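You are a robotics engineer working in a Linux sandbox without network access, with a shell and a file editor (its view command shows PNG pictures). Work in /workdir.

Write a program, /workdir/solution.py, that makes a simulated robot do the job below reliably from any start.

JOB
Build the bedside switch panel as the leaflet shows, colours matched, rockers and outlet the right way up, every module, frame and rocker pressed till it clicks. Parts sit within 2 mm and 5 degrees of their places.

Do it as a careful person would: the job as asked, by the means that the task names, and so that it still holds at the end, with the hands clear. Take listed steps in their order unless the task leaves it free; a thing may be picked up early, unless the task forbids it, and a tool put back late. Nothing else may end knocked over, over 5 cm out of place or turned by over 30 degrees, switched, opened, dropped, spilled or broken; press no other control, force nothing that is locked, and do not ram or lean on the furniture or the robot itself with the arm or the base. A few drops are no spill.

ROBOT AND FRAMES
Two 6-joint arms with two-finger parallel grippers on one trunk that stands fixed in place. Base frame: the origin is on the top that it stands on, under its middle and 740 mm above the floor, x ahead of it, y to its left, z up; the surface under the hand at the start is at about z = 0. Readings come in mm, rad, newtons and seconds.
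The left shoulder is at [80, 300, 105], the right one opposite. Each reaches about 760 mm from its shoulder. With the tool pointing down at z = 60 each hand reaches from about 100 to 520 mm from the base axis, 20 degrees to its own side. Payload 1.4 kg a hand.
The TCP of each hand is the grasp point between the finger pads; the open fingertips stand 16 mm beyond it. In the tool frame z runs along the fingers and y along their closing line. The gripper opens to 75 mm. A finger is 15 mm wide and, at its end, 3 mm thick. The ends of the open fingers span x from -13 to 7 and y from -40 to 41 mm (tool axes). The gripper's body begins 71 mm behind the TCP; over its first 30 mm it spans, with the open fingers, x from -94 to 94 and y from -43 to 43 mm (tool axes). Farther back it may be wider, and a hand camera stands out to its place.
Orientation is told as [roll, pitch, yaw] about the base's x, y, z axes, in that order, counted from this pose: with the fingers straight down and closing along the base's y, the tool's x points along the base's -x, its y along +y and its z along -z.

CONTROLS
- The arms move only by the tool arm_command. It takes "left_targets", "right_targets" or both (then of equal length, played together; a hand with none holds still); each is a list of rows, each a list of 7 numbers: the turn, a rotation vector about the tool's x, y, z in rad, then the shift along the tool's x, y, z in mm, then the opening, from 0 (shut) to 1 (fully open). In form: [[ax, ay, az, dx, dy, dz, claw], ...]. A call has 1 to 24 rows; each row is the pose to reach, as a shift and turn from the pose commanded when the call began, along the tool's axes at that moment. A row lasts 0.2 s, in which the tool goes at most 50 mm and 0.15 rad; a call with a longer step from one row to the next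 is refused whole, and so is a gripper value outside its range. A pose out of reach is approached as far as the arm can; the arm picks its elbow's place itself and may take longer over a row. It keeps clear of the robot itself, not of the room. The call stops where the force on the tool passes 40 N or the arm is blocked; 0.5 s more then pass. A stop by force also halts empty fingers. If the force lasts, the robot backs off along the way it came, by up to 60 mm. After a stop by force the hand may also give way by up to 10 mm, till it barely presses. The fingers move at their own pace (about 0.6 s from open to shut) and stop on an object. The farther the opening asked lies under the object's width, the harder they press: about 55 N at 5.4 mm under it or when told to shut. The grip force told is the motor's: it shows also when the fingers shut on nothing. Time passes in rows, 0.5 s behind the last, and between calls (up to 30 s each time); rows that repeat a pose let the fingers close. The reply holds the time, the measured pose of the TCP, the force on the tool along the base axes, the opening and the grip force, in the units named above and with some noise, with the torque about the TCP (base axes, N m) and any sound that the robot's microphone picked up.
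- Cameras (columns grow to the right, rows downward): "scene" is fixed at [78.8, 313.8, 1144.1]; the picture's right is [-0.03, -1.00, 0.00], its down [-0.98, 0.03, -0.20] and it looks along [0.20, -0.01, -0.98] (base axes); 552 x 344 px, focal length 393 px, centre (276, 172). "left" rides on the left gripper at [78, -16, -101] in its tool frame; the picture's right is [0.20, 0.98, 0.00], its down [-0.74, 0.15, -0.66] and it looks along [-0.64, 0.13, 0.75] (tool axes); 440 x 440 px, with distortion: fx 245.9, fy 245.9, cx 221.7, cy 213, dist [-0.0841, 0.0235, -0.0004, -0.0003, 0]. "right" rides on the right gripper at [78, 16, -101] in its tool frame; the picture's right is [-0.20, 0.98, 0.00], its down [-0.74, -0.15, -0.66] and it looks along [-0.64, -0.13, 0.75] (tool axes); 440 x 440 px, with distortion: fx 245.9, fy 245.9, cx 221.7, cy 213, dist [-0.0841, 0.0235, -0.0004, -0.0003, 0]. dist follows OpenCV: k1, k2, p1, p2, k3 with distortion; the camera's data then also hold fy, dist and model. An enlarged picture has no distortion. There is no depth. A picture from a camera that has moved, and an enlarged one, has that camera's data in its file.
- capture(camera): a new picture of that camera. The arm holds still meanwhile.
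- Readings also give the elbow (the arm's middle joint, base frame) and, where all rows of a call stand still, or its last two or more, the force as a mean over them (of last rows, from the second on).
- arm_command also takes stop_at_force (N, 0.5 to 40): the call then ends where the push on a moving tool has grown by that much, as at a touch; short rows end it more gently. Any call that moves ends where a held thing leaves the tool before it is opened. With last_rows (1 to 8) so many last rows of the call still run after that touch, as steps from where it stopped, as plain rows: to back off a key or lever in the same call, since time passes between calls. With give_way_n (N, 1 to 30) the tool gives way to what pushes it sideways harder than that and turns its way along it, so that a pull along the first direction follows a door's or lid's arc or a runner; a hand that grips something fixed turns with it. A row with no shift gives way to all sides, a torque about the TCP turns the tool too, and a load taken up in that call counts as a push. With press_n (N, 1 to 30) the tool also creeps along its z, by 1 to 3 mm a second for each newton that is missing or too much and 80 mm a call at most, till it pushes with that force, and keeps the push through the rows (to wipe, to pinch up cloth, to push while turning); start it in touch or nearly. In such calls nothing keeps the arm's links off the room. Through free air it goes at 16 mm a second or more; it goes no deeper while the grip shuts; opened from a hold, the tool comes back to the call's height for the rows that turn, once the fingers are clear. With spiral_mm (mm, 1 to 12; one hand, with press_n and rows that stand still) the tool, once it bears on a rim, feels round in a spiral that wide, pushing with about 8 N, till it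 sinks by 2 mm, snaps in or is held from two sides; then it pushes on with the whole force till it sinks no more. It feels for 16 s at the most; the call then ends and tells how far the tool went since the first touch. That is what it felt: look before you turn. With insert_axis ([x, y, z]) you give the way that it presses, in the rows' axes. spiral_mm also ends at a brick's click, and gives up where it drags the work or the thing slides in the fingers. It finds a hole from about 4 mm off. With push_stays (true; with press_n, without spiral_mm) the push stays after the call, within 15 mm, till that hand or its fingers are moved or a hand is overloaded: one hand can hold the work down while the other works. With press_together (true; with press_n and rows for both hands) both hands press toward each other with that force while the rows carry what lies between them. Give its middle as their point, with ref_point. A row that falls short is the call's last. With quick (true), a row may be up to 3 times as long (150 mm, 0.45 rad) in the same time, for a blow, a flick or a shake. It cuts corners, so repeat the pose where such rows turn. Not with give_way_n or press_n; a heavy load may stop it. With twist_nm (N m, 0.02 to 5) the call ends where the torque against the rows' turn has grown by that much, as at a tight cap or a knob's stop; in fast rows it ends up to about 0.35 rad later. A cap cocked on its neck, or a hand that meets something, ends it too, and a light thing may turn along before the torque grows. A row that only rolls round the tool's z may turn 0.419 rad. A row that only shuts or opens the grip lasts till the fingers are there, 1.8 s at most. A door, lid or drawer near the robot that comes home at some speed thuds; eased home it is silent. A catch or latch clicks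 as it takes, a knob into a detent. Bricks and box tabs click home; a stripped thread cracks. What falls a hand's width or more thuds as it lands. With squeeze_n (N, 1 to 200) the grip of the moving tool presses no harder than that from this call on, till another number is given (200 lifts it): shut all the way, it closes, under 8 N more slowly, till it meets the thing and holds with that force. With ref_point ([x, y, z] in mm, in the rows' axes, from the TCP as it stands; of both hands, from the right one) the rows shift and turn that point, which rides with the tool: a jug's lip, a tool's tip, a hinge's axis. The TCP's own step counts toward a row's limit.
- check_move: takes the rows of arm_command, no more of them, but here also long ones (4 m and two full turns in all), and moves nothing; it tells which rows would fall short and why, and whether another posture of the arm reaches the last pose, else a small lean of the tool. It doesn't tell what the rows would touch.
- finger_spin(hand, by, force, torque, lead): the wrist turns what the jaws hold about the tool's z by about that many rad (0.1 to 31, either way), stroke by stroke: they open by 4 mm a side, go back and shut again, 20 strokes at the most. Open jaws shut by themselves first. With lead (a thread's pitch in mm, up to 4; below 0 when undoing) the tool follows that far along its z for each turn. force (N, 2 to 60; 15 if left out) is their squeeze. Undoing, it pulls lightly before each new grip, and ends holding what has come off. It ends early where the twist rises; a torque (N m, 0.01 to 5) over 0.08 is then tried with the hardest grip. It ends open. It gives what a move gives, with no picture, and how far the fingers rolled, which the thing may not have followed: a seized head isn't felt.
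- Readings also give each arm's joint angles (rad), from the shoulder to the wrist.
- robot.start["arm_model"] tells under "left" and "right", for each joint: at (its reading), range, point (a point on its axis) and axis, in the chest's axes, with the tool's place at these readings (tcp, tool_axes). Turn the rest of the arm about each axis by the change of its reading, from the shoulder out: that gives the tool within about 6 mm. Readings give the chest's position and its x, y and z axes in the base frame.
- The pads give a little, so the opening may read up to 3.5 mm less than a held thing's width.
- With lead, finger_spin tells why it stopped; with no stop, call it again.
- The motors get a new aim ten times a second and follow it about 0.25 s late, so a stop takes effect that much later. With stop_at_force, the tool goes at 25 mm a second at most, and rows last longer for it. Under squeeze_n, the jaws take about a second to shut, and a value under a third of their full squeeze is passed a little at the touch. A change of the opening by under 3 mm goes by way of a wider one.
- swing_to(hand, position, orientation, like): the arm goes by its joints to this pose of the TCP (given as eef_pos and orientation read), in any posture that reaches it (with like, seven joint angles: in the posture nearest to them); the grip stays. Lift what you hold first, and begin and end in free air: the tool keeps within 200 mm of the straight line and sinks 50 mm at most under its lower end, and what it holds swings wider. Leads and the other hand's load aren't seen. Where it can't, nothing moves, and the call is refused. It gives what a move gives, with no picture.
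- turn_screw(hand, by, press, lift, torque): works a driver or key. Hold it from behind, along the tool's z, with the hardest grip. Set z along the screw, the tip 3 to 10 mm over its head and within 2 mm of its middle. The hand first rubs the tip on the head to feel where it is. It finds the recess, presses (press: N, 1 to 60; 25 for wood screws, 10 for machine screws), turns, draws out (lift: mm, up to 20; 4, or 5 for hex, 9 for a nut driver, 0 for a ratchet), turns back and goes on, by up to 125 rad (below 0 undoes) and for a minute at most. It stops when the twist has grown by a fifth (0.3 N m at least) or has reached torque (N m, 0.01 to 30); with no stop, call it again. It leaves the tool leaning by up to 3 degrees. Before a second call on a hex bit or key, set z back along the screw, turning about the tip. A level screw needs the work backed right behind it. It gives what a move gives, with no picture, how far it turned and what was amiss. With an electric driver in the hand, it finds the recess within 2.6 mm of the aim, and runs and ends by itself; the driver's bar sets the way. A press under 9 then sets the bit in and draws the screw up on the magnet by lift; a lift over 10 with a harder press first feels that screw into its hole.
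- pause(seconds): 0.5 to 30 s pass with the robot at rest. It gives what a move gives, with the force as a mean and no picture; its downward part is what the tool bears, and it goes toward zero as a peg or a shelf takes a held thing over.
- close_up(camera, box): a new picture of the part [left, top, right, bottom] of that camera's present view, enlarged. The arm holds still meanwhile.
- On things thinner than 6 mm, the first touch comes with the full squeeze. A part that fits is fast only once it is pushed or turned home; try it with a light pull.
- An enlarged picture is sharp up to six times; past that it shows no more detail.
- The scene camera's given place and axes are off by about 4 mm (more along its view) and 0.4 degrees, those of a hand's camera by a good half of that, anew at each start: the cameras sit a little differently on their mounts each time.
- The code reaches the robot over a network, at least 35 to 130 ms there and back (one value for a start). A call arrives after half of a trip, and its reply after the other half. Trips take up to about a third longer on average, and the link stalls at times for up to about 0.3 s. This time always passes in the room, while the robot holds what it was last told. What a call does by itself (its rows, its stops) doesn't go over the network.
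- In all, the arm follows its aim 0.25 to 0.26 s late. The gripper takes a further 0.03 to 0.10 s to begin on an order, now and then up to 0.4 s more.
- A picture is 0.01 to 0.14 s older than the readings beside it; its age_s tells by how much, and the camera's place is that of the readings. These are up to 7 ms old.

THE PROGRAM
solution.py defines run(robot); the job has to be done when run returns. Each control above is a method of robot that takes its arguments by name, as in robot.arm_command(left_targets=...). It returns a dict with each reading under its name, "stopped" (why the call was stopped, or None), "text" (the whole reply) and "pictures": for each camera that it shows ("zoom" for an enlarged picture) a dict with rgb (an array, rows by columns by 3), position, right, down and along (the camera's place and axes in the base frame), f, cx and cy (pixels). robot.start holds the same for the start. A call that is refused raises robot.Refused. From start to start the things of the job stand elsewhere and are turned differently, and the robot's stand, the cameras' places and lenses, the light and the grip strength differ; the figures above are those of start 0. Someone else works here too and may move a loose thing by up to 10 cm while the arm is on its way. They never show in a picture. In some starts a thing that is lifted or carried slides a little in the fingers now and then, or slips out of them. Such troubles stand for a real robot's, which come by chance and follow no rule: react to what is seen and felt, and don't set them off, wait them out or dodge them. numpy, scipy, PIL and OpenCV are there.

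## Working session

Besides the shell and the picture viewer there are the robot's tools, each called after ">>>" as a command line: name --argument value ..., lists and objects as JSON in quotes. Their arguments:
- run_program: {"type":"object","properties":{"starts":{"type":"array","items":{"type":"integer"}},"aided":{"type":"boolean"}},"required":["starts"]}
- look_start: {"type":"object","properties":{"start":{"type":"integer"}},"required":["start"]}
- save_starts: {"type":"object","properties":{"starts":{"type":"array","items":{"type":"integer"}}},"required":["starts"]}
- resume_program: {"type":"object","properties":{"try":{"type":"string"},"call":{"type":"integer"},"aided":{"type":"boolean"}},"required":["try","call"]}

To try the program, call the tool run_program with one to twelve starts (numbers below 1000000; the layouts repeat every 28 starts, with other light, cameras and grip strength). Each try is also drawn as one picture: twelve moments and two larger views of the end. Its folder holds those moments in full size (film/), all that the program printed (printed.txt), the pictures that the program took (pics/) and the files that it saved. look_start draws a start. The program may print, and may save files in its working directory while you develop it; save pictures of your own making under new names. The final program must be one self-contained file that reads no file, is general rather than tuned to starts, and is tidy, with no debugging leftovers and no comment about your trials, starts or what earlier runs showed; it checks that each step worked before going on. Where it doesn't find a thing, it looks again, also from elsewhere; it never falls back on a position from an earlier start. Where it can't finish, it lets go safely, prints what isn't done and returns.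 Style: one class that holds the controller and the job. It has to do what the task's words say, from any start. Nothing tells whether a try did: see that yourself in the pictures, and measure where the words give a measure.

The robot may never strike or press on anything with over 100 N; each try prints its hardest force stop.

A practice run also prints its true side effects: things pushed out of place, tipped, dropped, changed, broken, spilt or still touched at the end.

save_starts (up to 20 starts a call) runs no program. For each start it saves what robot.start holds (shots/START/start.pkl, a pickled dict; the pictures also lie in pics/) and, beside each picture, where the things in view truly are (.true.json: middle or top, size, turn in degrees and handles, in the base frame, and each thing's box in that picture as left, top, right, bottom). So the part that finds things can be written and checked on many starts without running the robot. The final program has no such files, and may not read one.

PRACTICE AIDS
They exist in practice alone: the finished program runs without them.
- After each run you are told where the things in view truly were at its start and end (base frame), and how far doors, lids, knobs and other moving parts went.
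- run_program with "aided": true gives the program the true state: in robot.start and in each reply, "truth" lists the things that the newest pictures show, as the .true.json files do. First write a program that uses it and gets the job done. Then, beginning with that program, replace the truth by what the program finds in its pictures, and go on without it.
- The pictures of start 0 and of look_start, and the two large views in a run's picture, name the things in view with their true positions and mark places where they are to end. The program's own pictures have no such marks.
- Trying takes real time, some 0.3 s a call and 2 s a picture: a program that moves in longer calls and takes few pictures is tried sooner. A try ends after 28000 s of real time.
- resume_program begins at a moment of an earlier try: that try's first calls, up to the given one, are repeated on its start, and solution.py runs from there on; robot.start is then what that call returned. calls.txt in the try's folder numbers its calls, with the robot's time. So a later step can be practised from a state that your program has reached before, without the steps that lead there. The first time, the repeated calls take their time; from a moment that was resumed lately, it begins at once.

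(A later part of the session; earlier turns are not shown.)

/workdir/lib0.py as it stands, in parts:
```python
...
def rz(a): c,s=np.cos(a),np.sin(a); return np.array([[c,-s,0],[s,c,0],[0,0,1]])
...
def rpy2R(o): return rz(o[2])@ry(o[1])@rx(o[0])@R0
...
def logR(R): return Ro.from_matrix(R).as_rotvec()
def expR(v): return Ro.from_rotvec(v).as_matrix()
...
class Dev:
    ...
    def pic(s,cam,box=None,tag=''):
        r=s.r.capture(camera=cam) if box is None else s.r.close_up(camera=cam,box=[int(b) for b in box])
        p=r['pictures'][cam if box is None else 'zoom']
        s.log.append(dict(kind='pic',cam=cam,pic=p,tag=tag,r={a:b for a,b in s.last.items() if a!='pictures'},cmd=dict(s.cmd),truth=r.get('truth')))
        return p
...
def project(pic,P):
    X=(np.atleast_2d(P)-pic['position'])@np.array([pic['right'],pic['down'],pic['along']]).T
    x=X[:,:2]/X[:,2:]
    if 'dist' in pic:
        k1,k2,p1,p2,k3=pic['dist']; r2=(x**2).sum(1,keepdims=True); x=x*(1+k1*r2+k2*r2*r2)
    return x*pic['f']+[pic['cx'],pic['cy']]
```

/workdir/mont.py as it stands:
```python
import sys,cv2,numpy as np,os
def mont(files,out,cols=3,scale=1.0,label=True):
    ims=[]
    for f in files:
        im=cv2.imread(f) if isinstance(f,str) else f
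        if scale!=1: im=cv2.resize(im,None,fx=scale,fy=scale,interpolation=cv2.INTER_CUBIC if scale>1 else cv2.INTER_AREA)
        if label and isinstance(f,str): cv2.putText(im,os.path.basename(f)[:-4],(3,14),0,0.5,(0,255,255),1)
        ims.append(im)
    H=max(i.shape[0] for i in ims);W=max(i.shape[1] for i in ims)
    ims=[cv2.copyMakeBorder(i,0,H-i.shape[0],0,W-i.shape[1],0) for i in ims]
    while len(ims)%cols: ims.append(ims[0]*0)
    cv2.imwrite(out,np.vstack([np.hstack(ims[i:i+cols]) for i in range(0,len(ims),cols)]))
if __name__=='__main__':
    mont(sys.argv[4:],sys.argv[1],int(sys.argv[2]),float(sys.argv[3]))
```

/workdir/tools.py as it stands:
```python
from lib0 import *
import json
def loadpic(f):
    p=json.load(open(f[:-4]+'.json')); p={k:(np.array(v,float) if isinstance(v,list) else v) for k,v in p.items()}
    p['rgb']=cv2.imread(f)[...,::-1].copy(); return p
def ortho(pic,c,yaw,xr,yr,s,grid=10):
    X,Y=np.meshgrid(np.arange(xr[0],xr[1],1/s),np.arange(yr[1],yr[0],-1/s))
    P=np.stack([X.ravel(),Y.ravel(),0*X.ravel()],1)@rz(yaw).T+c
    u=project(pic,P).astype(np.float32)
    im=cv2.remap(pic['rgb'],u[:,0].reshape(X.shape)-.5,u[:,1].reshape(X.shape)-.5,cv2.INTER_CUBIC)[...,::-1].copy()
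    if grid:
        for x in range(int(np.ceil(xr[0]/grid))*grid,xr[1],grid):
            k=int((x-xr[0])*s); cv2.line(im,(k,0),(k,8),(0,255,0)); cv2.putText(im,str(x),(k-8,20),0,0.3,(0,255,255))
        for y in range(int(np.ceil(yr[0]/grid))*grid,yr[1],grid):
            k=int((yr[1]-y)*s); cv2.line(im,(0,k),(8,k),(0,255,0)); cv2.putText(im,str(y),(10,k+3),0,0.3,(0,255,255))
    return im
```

View /workdir/v/a.png

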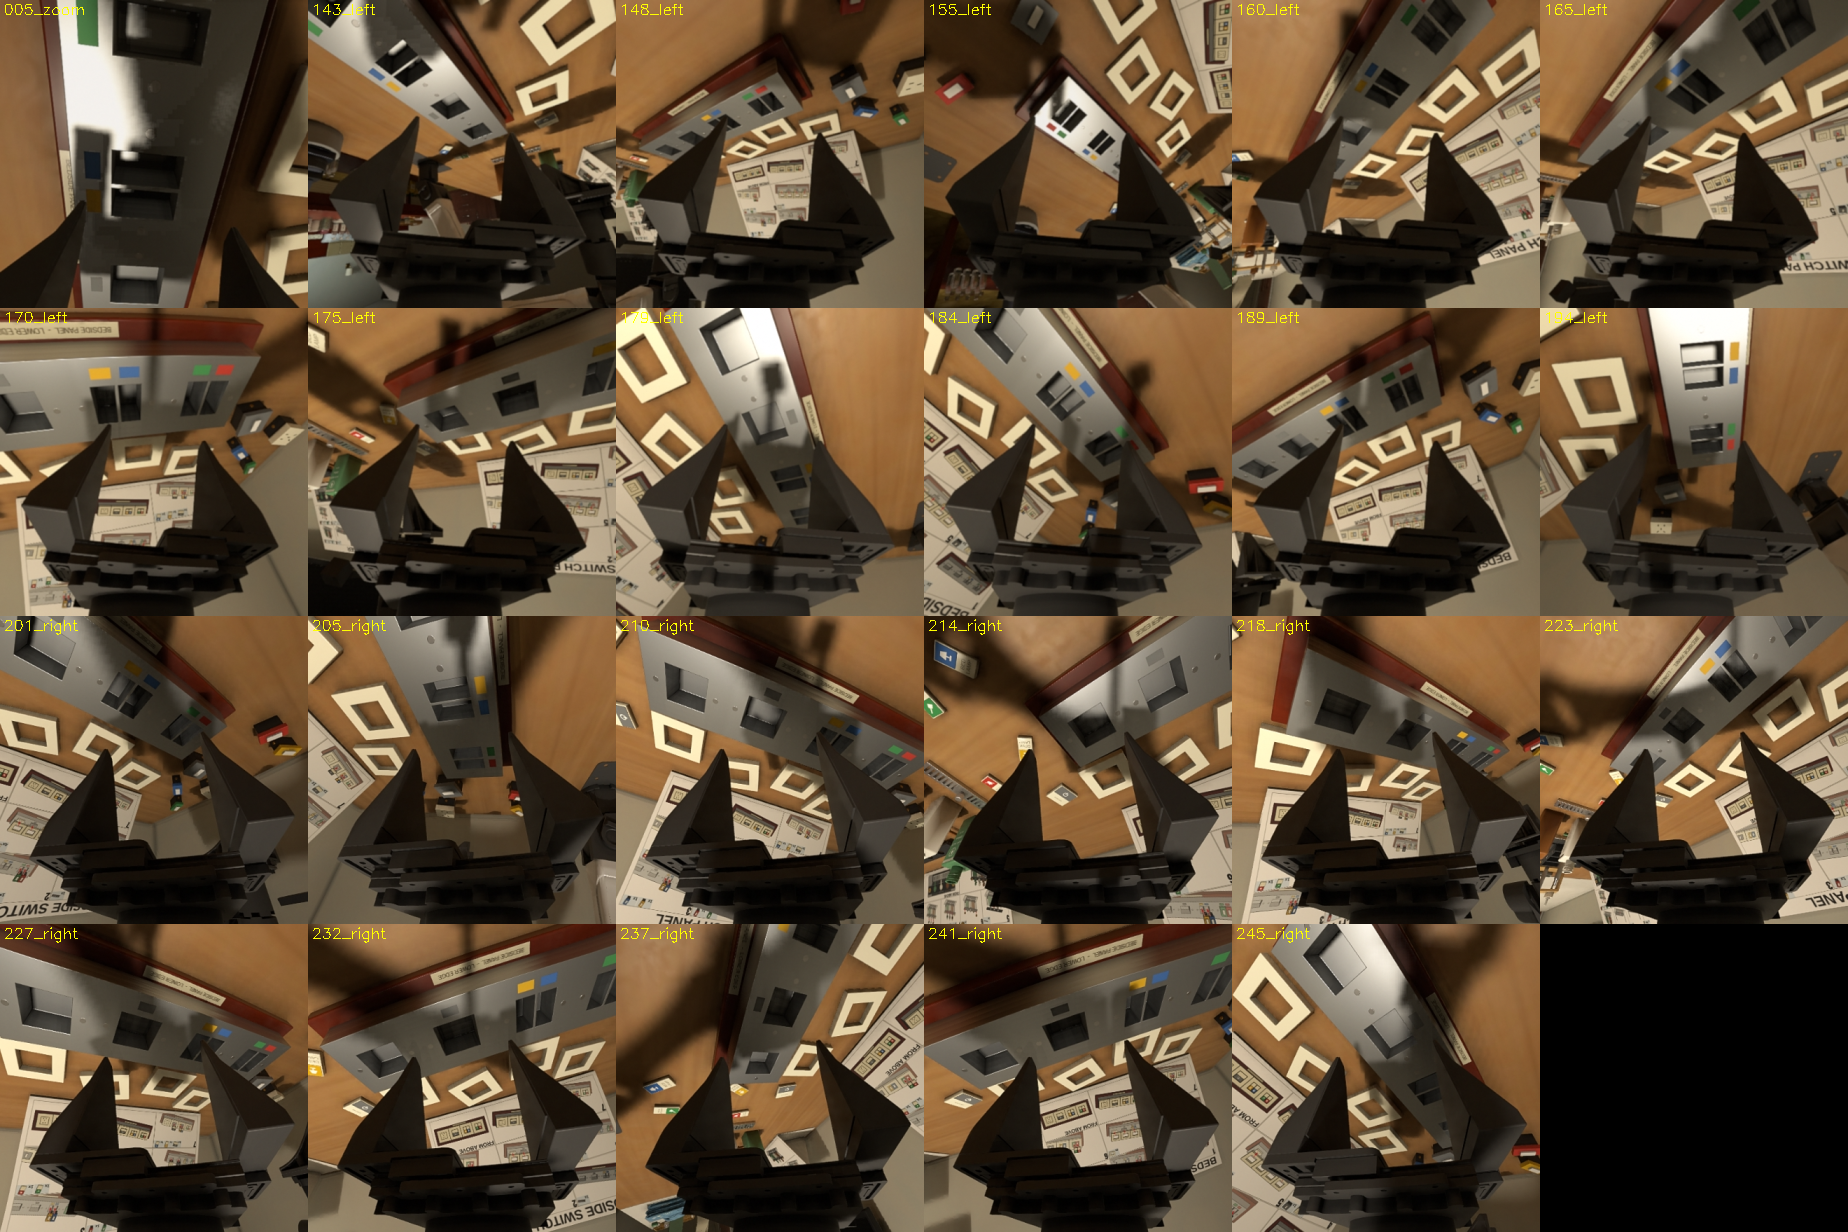

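```bash
cd /workdir; python3 - <<'E'
from tools import *
out=[]
for h in ('left','right'):
    ims=[pickle.load(open(f'shots/{s}/start.pkl','rb'))['pictures'][h]['rgb'] for s in range(28)]
    d=pickle.load(open(f'shots/0/start.pkl','rb')); pic=d['pictures'][h]
    p=np.array(d[h+'_eef_pos']);R=rpy2R(d[h+'_orientation'])
    print(R.T@(pic['position']-p), (R.T@np.array([pic['right'],pic['down'],pic['along']]).T).T)
    m=np.median(ims,0)
    m=(255*(m/255)**0.6).astype(np.uint8)
    m=cv2.resize(m[140:440,:,::-1],None,fx=2.2,fy=2.2,interpolation=cv2.INTER_CUBIC)
    for sy in (-1,1):
        for z in (16,0,-16,-40,-71):
            u=project(pic,np.array([[x,sy*37.5,z] for x in (10,0,-10,-20,-40,-60,-80)])@R.T+p)
            for k,a in enumerate(u):
                cv2.circle(m,(int(a[0]*2.2),int((a[1]-140)*2.2)),2,(0,255,0) if k==1 else (0,0,255),-1)
    out.append(m)
cv2.imwrite('v/a.png',np.hstack(out))
E
```

```text
[  78.126  -15.901 -100.602] [[ 0.204  0.979 -0.   ]
 [-0.739  0.153 -0.656]
 [-0.642  0.134  0.754]]
[  78.272   15.472 -100.6  ] [[-0.203  0.979 -0.   ]
 [-0.739 -0.153 -0.657]
 [-0.643 -0.133  0.754]]
```

View /workdir/v/a.png

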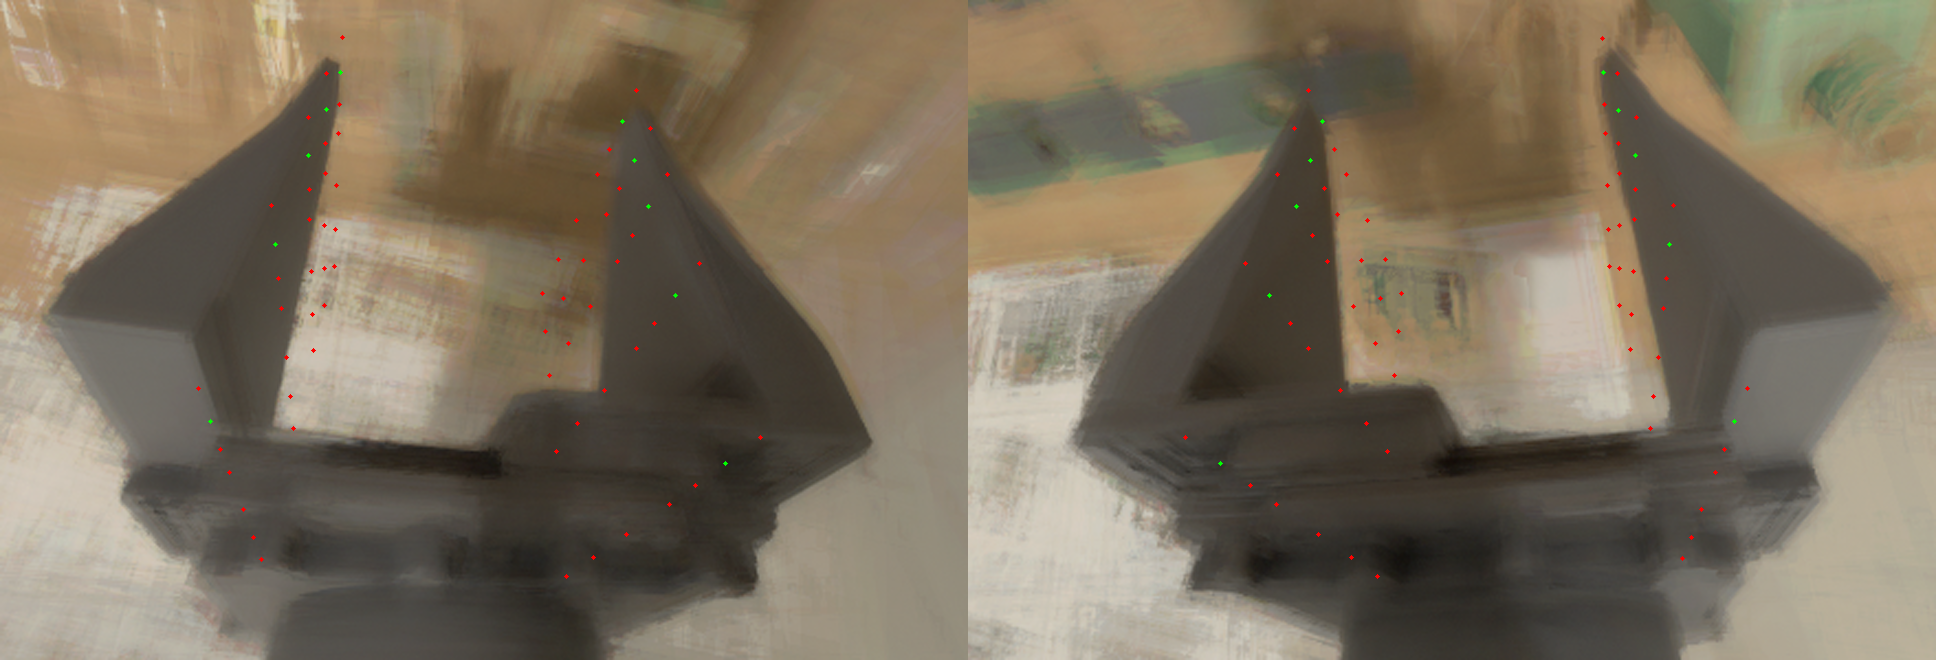

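```bash
cd /workdir; cat > vis0.py <<'E'
from lib0 import *
from types import SimpleNamespace as NS
from scipy.spatial import ConvexHull
def pose(R=None,p=(0,0,0)):
    T=np.eye(4); T[:3,3]=p
    if R is not None: T[:3,:3]=R
    return T
inv=np.linalg.inv
def apply(T,P): return P@T[:3,:3].T+T[:3,3]
def nudge(T,d): return pose(expR(d[3:])@T[:3,:3],T[:3,3]+d[:3])
def gap(A,B): return np.r_[B[:3,3]-A[:3,3],logR(B[:3,:3]@A[:3,:3].T)]
COL={'wood':(150,100,58),'steel':(135,130,115),'base':(85,28,18),'cream':(195,180,135),'white':(200,185,155),'black':(28,22,16),
     'red':(175,45,32),'green':(62,120,55),'blue':(60,90,130),'yellow':(190,135,28),'grey':(92,88,76),'finger':(42,36,30)}
NAMES=list(COL); LOGC=np.log(np.array([COL[n] for n in NAMES])+8.)
def rect(x,y,w,h,a=0): return np.array([[-w,-h],[w,-h],[w,h],[-w,h]])/2@rz(a)[:2,:2].T+[x,y]
def prism(outline,z0,z1,colour,bevel=0.0):
    lo=np.c_[outline,np.full(len(outline),z0)]; hi=np.c_[outline,np.full(len(outline),z1 if z1>z0 else z0+0.05)]
    nxt=np.roll(np.arange(len(lo)),-1); side=hi[nxt]-hi
    n=np.c_[side[:,1],-side[:,0],0*side[:,0]]; n/=np.linalg.norm(n,axis=1,keepdims=True); up=np.array([0,0,1.])
    planes=np.r_[np.c_[n,-(n*hi).sum(1)],[[0,0,1,-hi[0,2]],[0,0,-1,z0]]]
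    lines=list(zip(hi,hi[nxt],n+up))
    if z1>z0: lines+=list(zip(lo,lo[nxt],n-up))+list(zip(lo[nxt],hi[nxt],n+n[nxt]))
    return NS(planes=planes,lines=lines,colour=NAMES.index(colour),bevel=bevel)
def hull(points,colour):
    return NS(planes=np.unique(ConvexHull(points).equations.round(5),axis=0),lines=[],colour=NAMES.index(colour),bevel=0)
def shape(solids,step=1.0):
    P,D,S,I=[],[],[],[]; k=0
    for si,s in enumerate(solids):
        for li,(a,b,out) in enumerate(s.lines):
            L=np.linalg.norm(b-a); t=np.arange(1.2,L-1.0,step)
            P.append(a+np.outer(t/L,b-a)); D.append(np.tile((b-a)/L,(len(t),1))); S.append(np.tile(-0.29*s.bevel*out,(len(t),1))); I.append(np.full(len(t),si*100+li))
    cat=lambda v:np.concatenate(v) if v else np.zeros((0,3))
    return NS(planes=np.concatenate([s.planes for s in solids]),counts=[len(s.planes) for s in solids],colours=[s.colour for s in solids],P=cat(P),D=cat(D),S=cat(S),I=cat(I))
def cast(scene,origin,dirs):
    planes=np.concatenate([m.planes@inv(T) for m,T in scene]); counts=np.concatenate([m.counts for m,T in scene]); colours=np.concatenate([m.colours for m,T in scene])
    first=np.r_[0,np.cumsum(counts)[:-1]]
    den=dirs@planes[:,:3].T; den[np.abs(den)<1e-9]=1e-9
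    t=-(planes[:,:3]@origin+planes[:,3])/den
    tin=np.where(den<0,t,-np.inf); enter=np.maximum.reduceat(tin,first,axis=1)
    leave=np.minimum.reduceat(np.where(den>0,t,np.inf),first,axis=1)
    enter=np.where((enter<leave)&(enter>0),enter,np.inf); k=enter.argmin(1); depth=enter[np.arange(len(k)),k]
    face=np.abs(tin-np.minimum(depth,1e9)[:,None]).argmin(1)
    return depth,np.where(np.isfinite(depth),colours[k],0),planes[face,:3]
def view(pic,T=None):
    if T is None: T=pose(np.array([pic['right'],pic['down'],pic['along']]).T,pic['position'])
    u,_,vt=np.linalg.svd(T[:3,:3]); T=pose(u@vt,T[:3,3])
    img=cv2.GaussianBlur(pic['rgb'].astype(np.float32),(0,0),0.7)
    return NS(T=T,f=pic['f'],c=np.array([pic['cx'],pic['cy']])-0.5,k=np.array(pic.get('dist',np.zeros(5)))[:2],img=img,rgb=pic['rgb'],size=np.array(img.shape[1::-1]))
def proj(v,P):
    X=(P-v.T[:3,3])@v.T[:3,:3]; x=X[...,:2]/np.maximum(X[...,2:],1); r2=np.minimum((x*x).sum(-1,keepdims=True),3)
    return x*(1+v.k[0]*r2+v.k[1]*r2*r2)*v.f+v.c
def sample(img,u):
    u=u.astype(np.float32); flat=u.reshape(u.shape[0],-1,2)
    return cv2.remap(img,flat[...,0],flat[...,1],cv2.INTER_LINEAR,borderMode=cv2.BORDER_REPLICATE).reshape(u.shape[:-1]+img.shape[2:])
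def unit(a): return a/np.maximum(np.linalg.norm(a,axis=-1,keepdims=True),1e-9)
def visible_edges(v,m,T,others,limit):
    P=apply(T,m.P); u=proj(v,P); C=v.T[:3,3]
    idx=np.flatnonzero(((u>4)&(u<v.size-5)).all(1))
    scene=[(m,T)]+others
    if len(idx)>3*limit: idx=idx[np.linspace(0,len(idx)-1,3*limit).astype(int)]
    dist=np.linalg.norm(P[idx]-C,axis=1)
    idx=idx[cast(scene,C,unit(P[idx]-C))[0]>dist-0.3]
    P=P[idx]; D=m.D[idx]@T[:3,:3].T; ray=unit(P-C); side=unit(np.cross(D,ray))
    da,ca,na=cast(scene,C,unit(P+0.4*side-C)); db,cb,nb=cast(scene,C,unit(P-0.4*side-C))
    with np.errstate(invalid='ignore'):
        real=(ca!=cb)|((na*nb).sum(1)<0.9)|(np.abs(da-db)>5)
    keep=np.flatnonzero(real&(np.abs((D*ray).sum(1))<0.95))
    if len(keep)>limit: keep=keep[np.linspace(0,len(keep)-1,limit).astype(int)]
    return idx[keep],side[keep],LOGC[ca[keep]]-LOGC[cb[keep]]
def profiles(v,u,n,contrast,reach):
    steps=np.arange(-reach-1,reach+1.01,0.5); t=np.c_[-n[:,1],n[:,0]]
    grid=u[:,None,None]+steps[None,:,None,None]*n[:,None,None]+np.array([-1.5,0,1.5])[None,None,:,None]*t[:,None,None]
    c=sample(v.img,grid).mean(2)
    level=cv2.blur(c,(13,1))+14
    g=(c[:,4:]-c[:,:-4])/level[:,2:-2]
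    gi=g.mean(2); gc=g-gi[...,None]; ei=contrast.mean(1); ec=contrast-ei[:,None]
    nc=np.linalg.norm(ec,axis=1); hue=np.clip(nc/0.35,0,1)[:,None]
    along=(gc*unit(ec)[:,None]).sum(2)
    wrong=(gi*np.sign(ei)[:,None]<0)&(np.abs(ei)>0.9)[:,None]
    strength=np.maximum(np.abs(gi)*np.where(wrong,0.15,1-0.6*hue)+2*hue*along,0)
    return strength
def fit(v,m,T0,cov,others=(),limit=500,draw=None,rounds=3,seed=0):
    others=list(others); T=T0.copy(); info0=inv(cov); spread=cov; rng=np.random.default_rng(seed)
    for stage in range(rounds):
        if stage!=1 or True: idx,side,contrast=visible_edges(v,m,T,others,limit)
        if len(idx)<15: return None
        P=apply(T,m.P[idx]+m.S[idx]); u=proj(v,P); tangent=unit(proj(v,P+0.2*m.D[idx]@T[:3,:3].T)-u)
        n=np.c_[-tangent[:,1],tangent[:,0]]; n*=np.sign(((proj(v,P+0.2*side)-u)*n).sum(1))[:,None]
        G=np.stack([((proj(v,P+0.1*e)-u)*n).sum(1)/0.1 for e in np.eye(3)],1)
        J=np.c_[G,np.cross(P-T[:3,3],G)]
        sig=np.sqrt(((J@spread)*J).sum(1)); reach=int(np.clip(2.5*np.percentile(sig,80)+3,5,60))
        E=profiles(v,u,n,contrast,reach); offs=np.arange(-reach,reach+.01,0.5)
        peak=np.zeros(E.shape,bool); peak[:,1:-1]=(E[:,1:-1]>E[:,:-2])&(E[:,1:-1]>=E[:,2:])
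        sharp=np.maximum(E-0.5*cv2.blur(E,(17,1)),0)
        W=np.where(peak,sharp**2/(sharp**2+0.05**2)*(0.6+0.4*sharp/(sharp+0.25)),0)
        top=np.argsort(-W,1)[:,:8].clip(1,len(offs)-2); row=np.arange(len(idx))[:,None]
        a,b,c=E[row,top-1],E[row,top],E[row,top+1]
        at=offs[top]+0.25*np.clip((a-c)/np.minimum(a-2*b+c,-1e-9),-2,2); w0=W[row,top]
        pull=gap(T,T0)
        if stage<rounds-1:
            starts=np.r_[np.zeros((1,6)),rng.multivariate_normal(np.zeros(6),spread,1500 if stage==0 else 300)]
            s0=max(1.2,0.3*np.median(sig))
            field=(w0[:,None,:]*np.exp(-0.5*((offs[None,:,None]-at[:,None,:])/s0)**2)).max(2)
            k=np.rint((J@starts.T+reach)*2).astype(int).clip(0,len(offs)-1)
            starts=starts[np.argsort(-field[row,k].sum(0))[:12 if stage==0 else 4]]
            sigmas=np.r_[np.geomspace(1.5*s0,0.8,8),0.8,0.8]
        else: starts=np.zeros((1,6)); sigmas=[1.2,1.0,0.8,0.8,0.8]
        best=None; share=min(1.0,40/len(idx))
        for d in starts:
            for s in sigmas:
                like=w0*np.exp(-0.5*((at-(J@d)[:,None])/s)**2); post=like/(like.sum(1,keepdims=True)+0.12)
                w=post.sum(1)*share/s**2; A=(J.T*w)@J
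                d=np.linalg.solve(A+info0,J.T@((post*at).sum(1)*share/s**2)+info0@pull)
            score=like.max(1).mean()-0.004*(d-pull)@info0@(d-pull)
            if best is None or score>best[0]: best=(score,d,A,like,post)
        score,d,A,like,post=best; T=nudge(T,d); spread=inv(info0+A*(0.02 if stage==0 else 0.3))
    res=(post*at).sum(1)/np.maximum(post.sum(1),1e-6)-J@d
    return NS(T=T,score=like.max(1).mean(),n=len(idx),info=A,u=u+n*(J@d)[:,None],normal=n,like=like.max(1),res=res,idx=idx,G=G,J=J)
def overlay(v,rs,scale=2):
    im=cv2.resize(v.rgb[...,::-1],None,fx=scale,fy=scale,interpolation=cv2.INTER_CUBIC)
    for r in rs:
        if r is None: continue
        for u,l in zip(r.u,r.like): cv2.circle(im,tuple(((u+.5)*scale-.5).round().astype(int)),1 if scale>1.5 else 0,(0,255,0) if l>0.4 else (0,0,255),-1)
    return im
GANGS=(-129,-43,43,129); TOP=52
def box_solids(L=173,Wd=44,hh=20.7,depth=28,base=16):
    holes=[(g+s*11.4,20) for g in GANGS[:2] for s in (-1,1)]+[(g,43.2) for g in GANGS[2:]]
    xs=[-L]+[x+s*w/2 for x,w in holes for s in (-1,1)]+[L]
    S=[prism(rect(0,s*(Wd+hh)/2,2*L,Wd-hh),base,TOP,'steel') for s in (-1,1)]
    S+=[prism(rect((a+b)/2,0,b-a,2*hh),base,TOP,'steel') for a,b in zip(xs[::2],xs[1::2])]
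    S+=[prism(rect(x,0,w,2*hh),base,TOP-depth,'steel') for x,w in holes]
    S+=[prism(rect(x,-31.5,16,9),TOP,TOP,c) for (x,w),c in zip(holes,('red','green','blue','yellow','grey'))]
    S+=[prism(rect(0,0,380,120),0,base,'base',1.5),prism(rect(0,-53,100,12),base,base,'cream')]
    return S
BOX=shape(box_solids())
def fingers(w):
    S=[]
    for s in (-1,1):
        S.append(hull([[x,s*(w/2+y),z] for x,y,z in [(5,-1,17),(-9,-1,17),(5,4,17),(-9,4,17),(22,-1,-50),(-60,-1,-60),(22,27,-50),(-60,27,-60)]],'finger'))
    S.append(hull([[x,y,z] for x in (-90,25) for y in (-70,70) for z in (-52,-95)],'finger'))
    return shape(S)
E
cat > a1.py <<'E'
from vis0 import *
from mont import mont
import time
L=pickle.load(open('runs/006_start27/log.pkl','rb'))
pics=[l for l in L if l['kind']=='pic']
B=pose(rz(np.radians(-88)),[306,-7,0]); out=[]; R=[]
t0=time.time()
for l in pics[63:]:
    h=l['cam']; v=view(l['pic']); Tt=pose(rpy2R(l['r'][h+'_orientation']),l['r'][h+'_eef_pos'])
    # uncertainty: rotation about a point near the wrist
    c=Tt[:3,3]+[0,0,50]; r=B[:3,3]-c; K=np.eye(6); K[:3,3:]=-np.array([[0,-r[2],r[1]],[r[2],0,-r[0]],[-r[1],r[0],0]])
    cov=K@np.diag([5,5,5,.035,.035,.035])**2@K.T
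    r=fit(v,BOX,B,cov,[(fingers(75),Tt)],rounds=4)
    true=B@inv(r.T)@Tt
    print(h,'%.2f'%r.score,r.n,gap(Tt,true)*[1,1,1,57.3,57.3,57.3])
    out.append(overlay(v,[r],1)[:300]); R.append((l,r))
print(time.time()-t0)
mont(out[::2],'v/a.png',4,1)
E
python3 a1.py
```

```text
left 0.51 497 [ 3.096 -2.653 -7.909  1.494 -0.918 -2.503]
left 0.50 493 [ 4.5   -2.265 -6.772  1.399 -0.647 -2.64 ]
left 0.43 460 [-0.169  1.949  7.563  3.252 -0.476 -2.325]
left 0.61 500 [ 1.028 -0.189 -0.21   1.273 -1.506 -3.256]
left 0.48 333 [ 1.005 -0.899 -3.741  1.621 -1.864 -2.44 ]
left 0.63 478 [ 1.59  -1.361 -0.81   2.479 -3.529 -2.863]
left 0.50 413 [ 1.609  0.05   2.314  2.513 -1.512 -3.17 ]
left 0.50 500 [ 0.674  0.425 -0.231  1.687 -0.52  -3.405]
left 0.53 438 [ 0.708  2.596  5.002  2.904 -0.261 -2.508]
left 0.57 250 [ 1.122 -3.296  3.226  1.774 -3.155 -3.598]
left 0.52 500 [ 0.712 -2.061  1.284  2.165 -0.861 -3.39 ]
left 0.56 405 [ 1.371 -0.744 -0.999  1.555 -2.011 -3.247]
left 0.42 500 [ 0.091 -0.686 -1.444  2.962 -2.203 -2.702]
left 0.39 493 [-4.337 -2.508  4.871  1.587 -1.116 -4.348]
left 0.55 259 [ 1.733 -1.967 -2.46   1.216 -1.083 -3.403]
left 0.47 498 [-0.725 -0.876 -1.3    2.89  -1.975 -2.616]
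left 0.54 500 [ 0.36  -0.886  0.144  1.583 -0.807 -3.307]
left 0.58 403 [ 2.156  0.094 -0.686  2.608 -4.144 -2.224]
left 0.47 455 [ 1.842  0.028  3.637  1.933 -0.404 -3.513]
left 0.46 500 [ 2.101 -2.414 -0.614  2.627 -1.473 -2.548]
left 0.59 476 [-1.03  -2.368 -2.123  1.538 -2.201 -3.603]
left 0.47 500 [ 1.3    1.58   1.194  1.094  0.157 -3.524]
right 0.57 500 [-1.811  4.917 -5.293 -1.661 -1.323 -0.084]
right 0.59 389 [-0.915  2.36  -3.71  -2.015 -1.327 -0.465]
right 0.60 462 [-2.279  3.497 -5.141 -1.871 -1.145 -0.125]
right 0.45 500 [-1.167  4.312 -3.037 -1.301 -0.944  0.035]
right 0.52 421 [-1.046  4.313 -3.188 -1.501 -1.32   0.095]
right 0.48 500 [ 0.612  4.435 -2.801 -1.513 -0.823 -0.24 ]
right 0.53 500 [ 1.601  0.716 -2.553 -0.604 -0.358  0.499]
right 0.54 500 [ 1.632  1.777 -2.078 -1.41   0.262 -0.181]
right 0.53 457 [-1.086  1.458  0.264 -1.348  0.853  0.034]
right 0.35 500 [-1.683  1.711 -1.003 -1.091 -0.717  0.71 ]
right 0.58 494 [ 2.528  2.814 -2.828 -1.25  -0.859 -0.12 ]
right 0.62 374 [-1.201  2.955 -3.958 -1.89  -0.77  -0.103]
right 0.51 446 [-0.707  2.258 -3.079 -1.787 -1.173 -0.348]
right 0.58 410 [-1.578  1.396 -1.651 -1.653 -1.018  0.041]
right 0.49 489 [ 0.412  1.77  -3.111 -1.347 -1.003 -0.251]
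right 0.59 248 [-1.46   1.762  0.106 -1.447 -0.515 -0.218]
right 0.52 500 [ 2.229  0.445  1.105 -0.448 -0.553  0.428]
right 0.56 500 [ 0.98   2.742 -2.739 -1.601 -0.71   0.151]
right 0.47 468 [-0.184  1.983 -2.36  -1.302 -0.97  -0.467]
right 0.42 500 [-0.501  2.035 -1.74  -1.038 -0.79   0.164]
right 0.59 267 [-0.429  2.849 -3.275 -1.137 -1.73   0.078]
right 0.37 407 [-5.882  0.602  4.166  0.12  -0.044  1.036]
11.461143493652344
```

View /workdir/v/a.png

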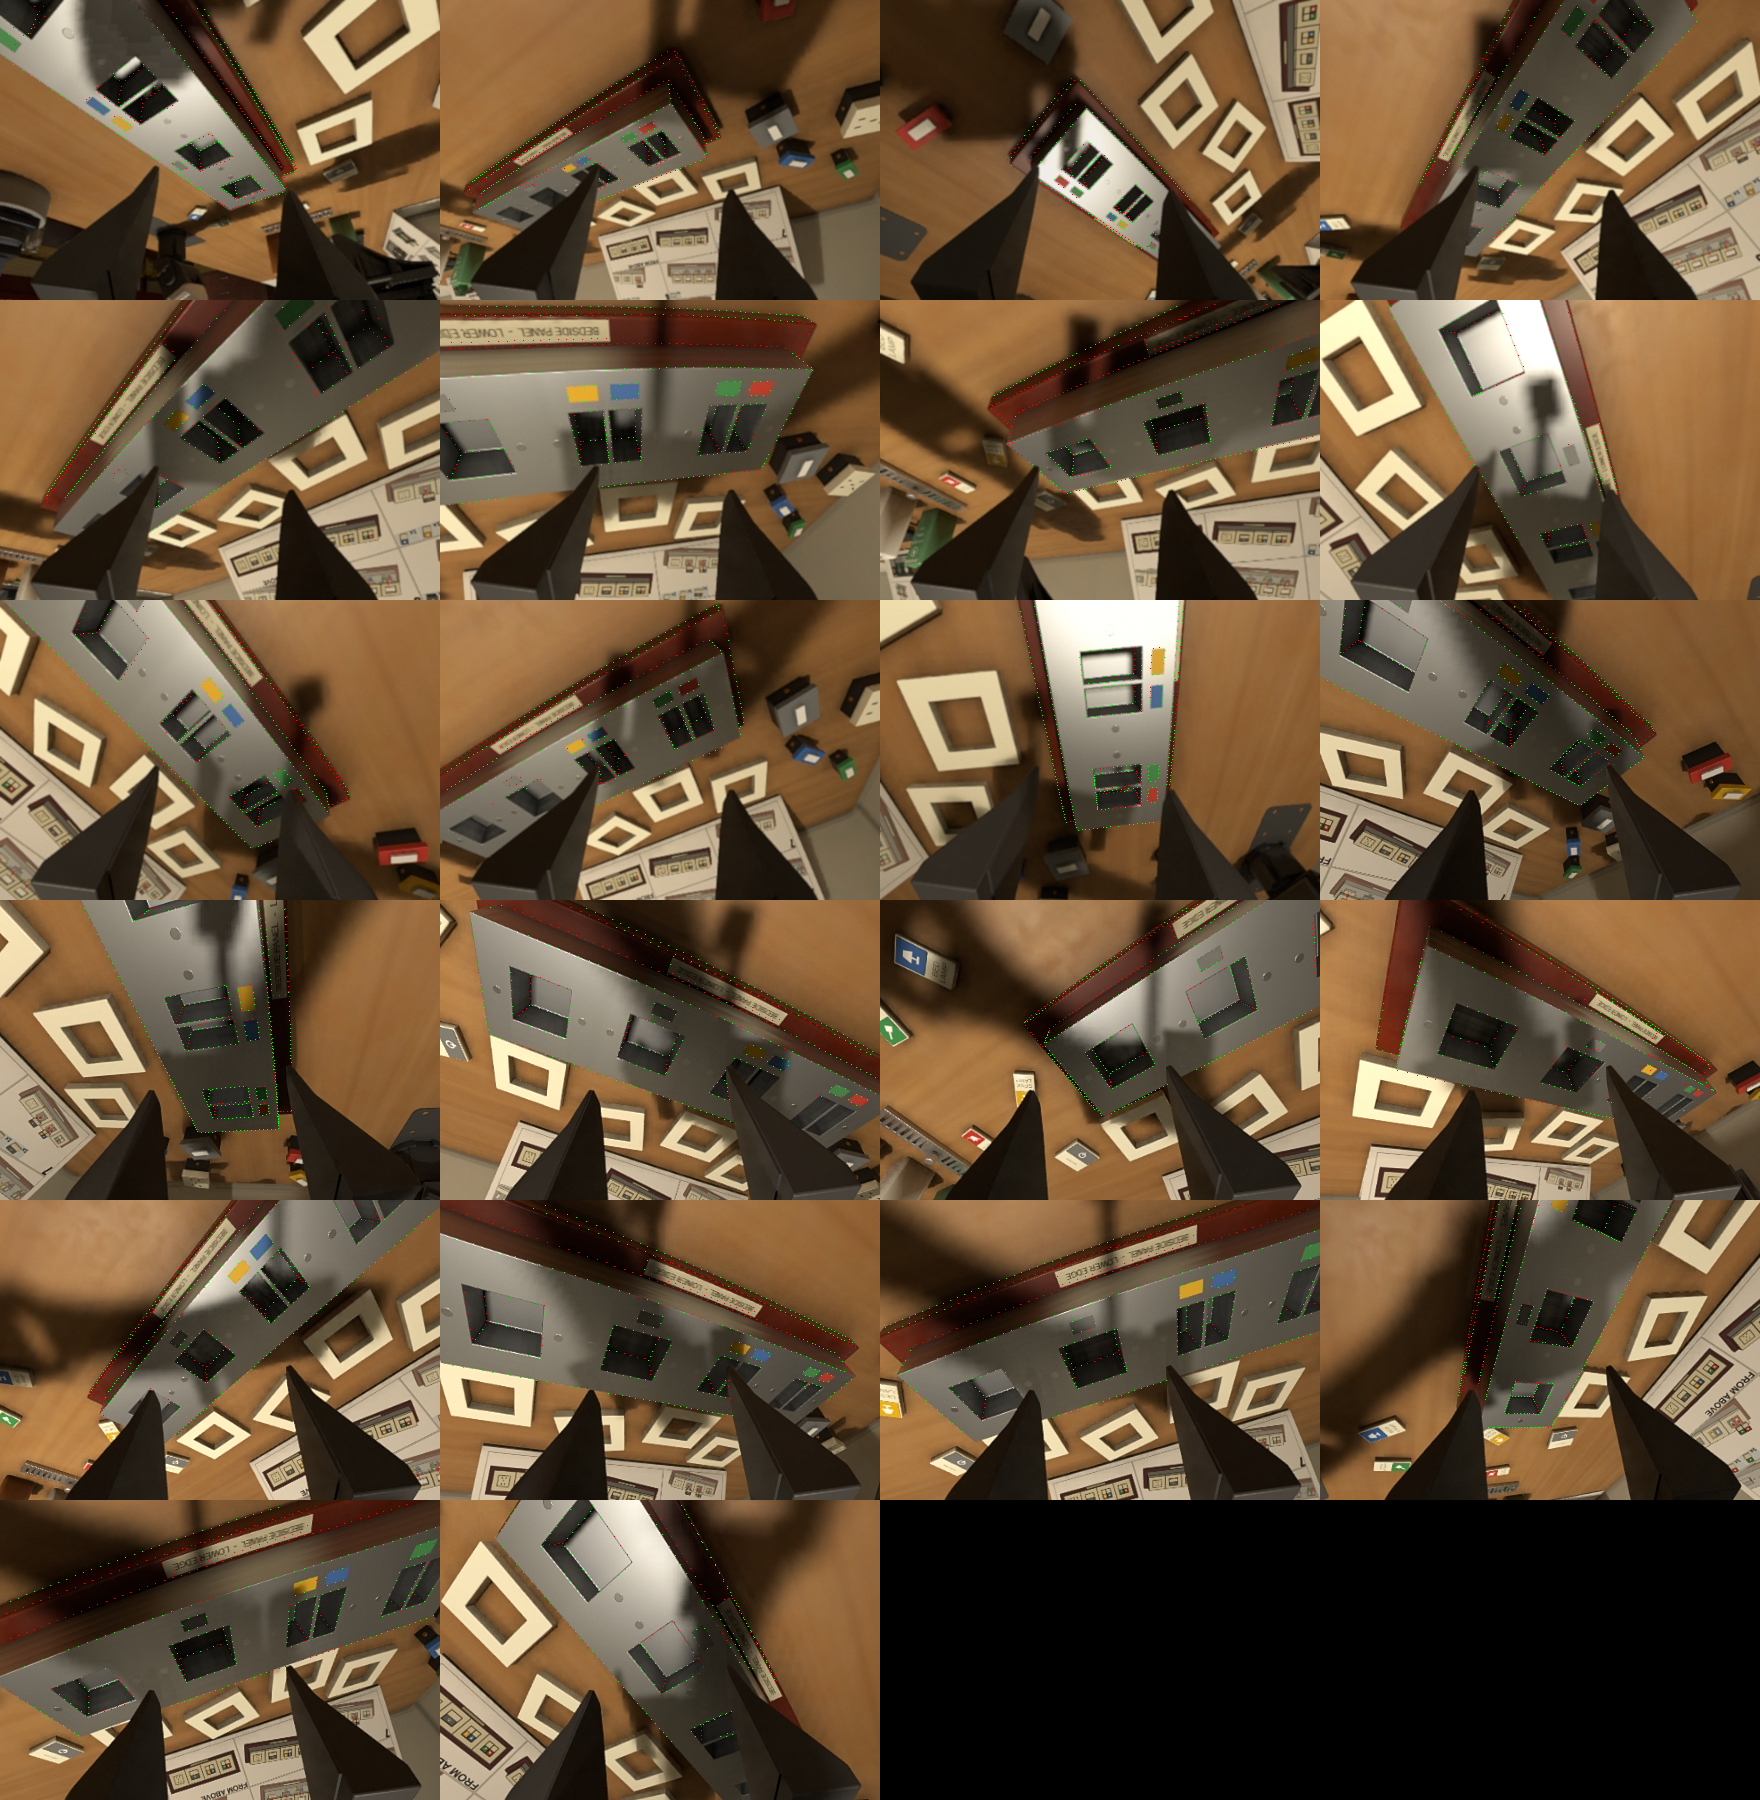

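```bash
cd /workdir; cat > dims.py <<'E'
from vis0 import *
def points(solids,I,frac):
    out=np.zeros((len(I),3))
    for k in np.unique(I):
        s=solids[int(k)//100]; a,b,o=s.lines[int(k)%100]; m=I==k
        out[m]=a+frac[m,None]*(b-a)-0.29*s.bevel*o
    return out
def refine(builder,par,free,obs,iters=4,cov=None,sig=(3,2,1.2,1.0)):
    """obs: list of [view,T,others]"""
    cov=np.diag([1,1,1,.006,.006,.006])**2 if cov is None else cov
    for it in range(iters):
        sol=builder(**par); m=shape(sol); n=len(free); Hs=np.eye(n)*1.0; g=np.zeros(n); sc=[]
        for o in obs:
            v,T,others=o; r=fit(v,m,T,cov,others,limit=900,rounds=2)
            if r is None: continue
            o[1]=T=r.T; sc.append(r.score)
            idx,side,con=visible_edges(v,m,T,others,900); I=m.I[idx]
            frac=np.array([np.linalg.norm(p-sol[int(k)//100].lines[int(k)%100][0])/np.linalg.norm(np.subtract(*sol[int(k)//100].lines[int(k)%100][:2])) for p,k in zip(m.P[idx],I)])
            Q=points(sol,I,frac); P=apply(T,Q); u=proj(v,P); t=unit(proj(v,P+0.2*m.D[idx]@T[:3,:3].T)-u); nn=np.c_[-t[:,1],t[:,0]]
            nn*=np.sign(((proj(v,P+0.2*side)-u)*nn).sum(1))[:,None]
            G=np.stack([((proj(v,P+0.1*e)-u)*nn).sum(1)/0.1 for e in np.eye(3)],1); J=np.c_[G,np.cross(P-T[:3,3],G)]
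            K=np.stack([((points(builder(**{**par,k:par[k]+0.01}),I,frac)-Q)@T[:3,:3].T*G).sum(1)/0.01 for k in free],1)
            E=profiles(v,u,nn,con,10); offs=np.arange(-10,10.01,.5); s=sig[min(it,len(sig)-1)]
            peak=np.zeros(E.shape,bool); peak[:,1:-1]=(E[:,1:-1]>E[:,:-2])&(E[:,1:-1]>=E[:,2:])
            W=peak*E**2/(E**2+.08**2)*np.exp(-.5*(offs/s)**2); k=W.argmax(1).clip(1,len(offs)-2); row=np.arange(len(k))
            a,b,c=E[row,k-1],E[row,k],E[row,k+1]; res=offs[k]+0.25*np.clip((a-c)/np.minimum(a-2*b+c,-1e-9),-2,2); w=W[row,k]; w=w/(w+.2)
            A=(J.T*w)@J+inv(cov)*.01; Bm=(J.T*w)@K
            Hs+=(K.T*w)@K-Bm.T@np.linalg.solve(A,Bm); g+=(K.T*w)@res-Bm.T@np.linalg.solve(A,(J.T*w)@res)
        d=np.linalg.solve(Hs,g)
        for k,x in zip(free,d): par[k]+=x
        print('score %.3f'%np.mean(sc),{k:round(float(par[k]),2) for k in free},flush=True)
    print('sd',dict(zip(free,np.sqrt(np.diag(inv(Hs))).round(2).tolist())))
    return par
E
cat > a2.py <<'E'
from dims import *
def builder(L,Wd,hh,depth,base,top,nw,bw,off,py,pw,ph,ly,lw,lh,bv,sv,bl,bwid):
    holes=[(g+s*off,nw) for g in GANGS[:2] for s in (-1,1)]+[(g,bw) for g in GANGS[2:]]
    xs=[-L]+[x+s*w/2 for x,w in holes for s in (-1,1)]+[L]
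    S=[prism(rect(0,s*(Wd+hh)/2,2*L,Wd-hh),base,top,'steel',sv) for s in (-1,1)]
    S+=[prism(rect((a+b)/2,0,b-a,2*hh),base,top,'steel',sv) for a,b in zip(xs[::2],xs[1::2])]
    S+=[prism(rect(x,0,w,2*hh),base,top-depth,'steel') for x,w in holes]
    S+=[prism(rect(x,py,pw,ph),top,top,c) for (x,w),c in zip(holes,('red','green','blue','yellow','grey'))]
    S+=[prism(rect(0,0,bl,bwid),0,base,'base',bv),prism(rect(0,ly,lw,lh),base,base,'cream')]
    return S
if __name__=='__main__':
    par=dict(L=173,Wd=44,hh=20.7,depth=28,base=18,top=52,nw=20,bw=43.2,off=11.4,py=-31.5,pw=16,ph=9,ly=-53,lw=100,lh=12,bv=1.5,sv=0.3,bl=380,bwid=120)
    obs=[]; meta=[]
    B=pose(rz(np.radians(-88)),[306,-7,0]); m=shape(builder(**par))
    for run,sel in (('006',lambda p:p[63:]),('005',lambda p:p[8:15])):
      L=pickle.load(open(f'runs/{run}_start27/log.pkl','rb'))
      for l in sel([l for l in L if l['kind']=='pic']):
        h=l['cam']; v=view(l['pic']); Tt=pose(rpy2R(l['r'][h+'_orientation']),l['r'][h+'_eef_pos'])
        c=Tt[:3,3]+[0,0,50]; r=B[:3,3]-c; K=np.eye(6); K[:3,3:]=-np.array([[0,-r[2],r[1]],[r[2],0,-r[0]],[-r[1],r[0],0]])
        cov=K@np.diag([4,4,4,.02,.02,.02])**2@K.T
        C=nudge(Tt,np.array([1,-1,0,.035,-.025,-.055] if h=='left' else [0,2,-2,-.025,-.015,0]))
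        oth=[(fingers(l['r'][h+'_gripper_width']),Tt)]
        r=fit(v,m,Tt@inv(C)@B,cov,oth,rounds=4)
        if r.score>0.4: obs.append([v,r.T,oth]); meta.append(l)
    print(len(obs))
    refine(builder,par,list(par),obs,6,sig=(3,2,1.5,1.2,1))
    pickle.dump((par,[(l,o[1]) for l,o in zip(meta,obs)]),open('boxfit.pkl','wb'))
E
time python3 a2.py
```

```text
51
score 0.558 {'L': 173.03, 'Wd': 43.92, 'hh': 20.42, 'depth': 27.44, 'base': 17.62, 'top': 50.27, 'nw': 19.91, 'bw': 42.59, 'off': 11.37, 'py': -31.43, 'pw': 15.71, 'ph': 8.76, 'ly': -52.11, 'lw': 101.12, 'lh': 12.03, 'bv': 0.08, 'sv': 0.29, 'bl': 378.56, 'bwid': 118.82}
score 0.606 {'L': 173.21, 'Wd': 44.07, 'hh': 20.27, 'depth': 27.18, 'base': 17.74, 'top': 50.11, 'nw': 19.7, 'bw': 42.29, 'off': 11.38, 'py': -31.48, 'pw': 15.73, 'ph': 8.76, 'ly': -52.07, 'lw': 101.08, 'lh': 11.81, 'bv': -0.52, 'sv': 0.63, 'bl': 378.03, 'bwid': 118.41}
score 0.621 {'L': 173.32, 'Wd': 44.16, 'hh': 20.15, 'depth': 26.94, 'base': 17.57, 'top': 49.82, 'nw': 19.51, 'bw': 42.15, 'off': 11.39, 'py': -31.51, 'pw': 15.72, 'ph': 8.76, 'ly': -52.05, 'lw': 100.99, 'lh': 11.79, 'bv': -0.86, 'sv': 0.95, 'bl': 377.54, 'bwid': 118.2}
score 0.627 {'L': 173.39, 'Wd': 44.22, 'hh': 20.07, 'depth': 26.82, 'base': 17.47, 'top': 49.64, 'nw': 19.41, 'bw': 42.1, 'off': 11.39, 'py': -31.53, 'pw': 15.74, 'ph': 8.76, 'ly': -52.04, 'lw': 100.96, 'lh': 11.77, 'bv': -0.92, 'sv': 1.15, 'bl': 377.3, 'bwid': 118.15}
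score 0.631 {'L': 173.4, 'Wd': 44.25, 'hh': 20.02, 'depth': 26.72, 'base': 17.4, 'top': 49.53, 'nw': 19.34, 'bw': 42.08, 'off': 11.39, 'py': -31.55, 'pw': 15.73, 'ph': 8.75, 'ly': -52.02, 'lw': 100.97, 'lh': 11.76, 'bv': -0.88, 'sv': 1.25, 'bl': 377.27, 'bwid': 118.2}
score 0.632 {'L': 173.4, 'Wd': 44.25, 'hh': 20.0, 'depth': 26.7, 'base': 17.36, 'top': 49.47, 'nw': 19.33, 'bw': 42.11, 'off': 11.39, 'py': -31.54, 'pw': 15.73, 'ph': 8.75, 'ly': -52.01, 'lw': 100.95, 'lh': 11.76, 'bv': -0.79, 'sv': 1.26, 'bl': 377.29, 'bwid': 118.27}
sd {'L': 0.03, 'Wd': 0.02, 'hh': 0.02, 'depth': 0.04, 'base': 0.12, 'top': 0.12, 'nw': 0.03, 'bw': 0.05, 'off': 0.01, 'py': 0.02, 'pw': 0.04, 'ph': 0.03, 'ly': 0.02, 'lw': 0.13, 'lh': 0.03, 'bv': 0.22, 'sv': 0.05, 'bl': 0.17, 'bwid': 0.12}
real	2m16.680s
user	3m46.771s
sys	0m5.699s
```

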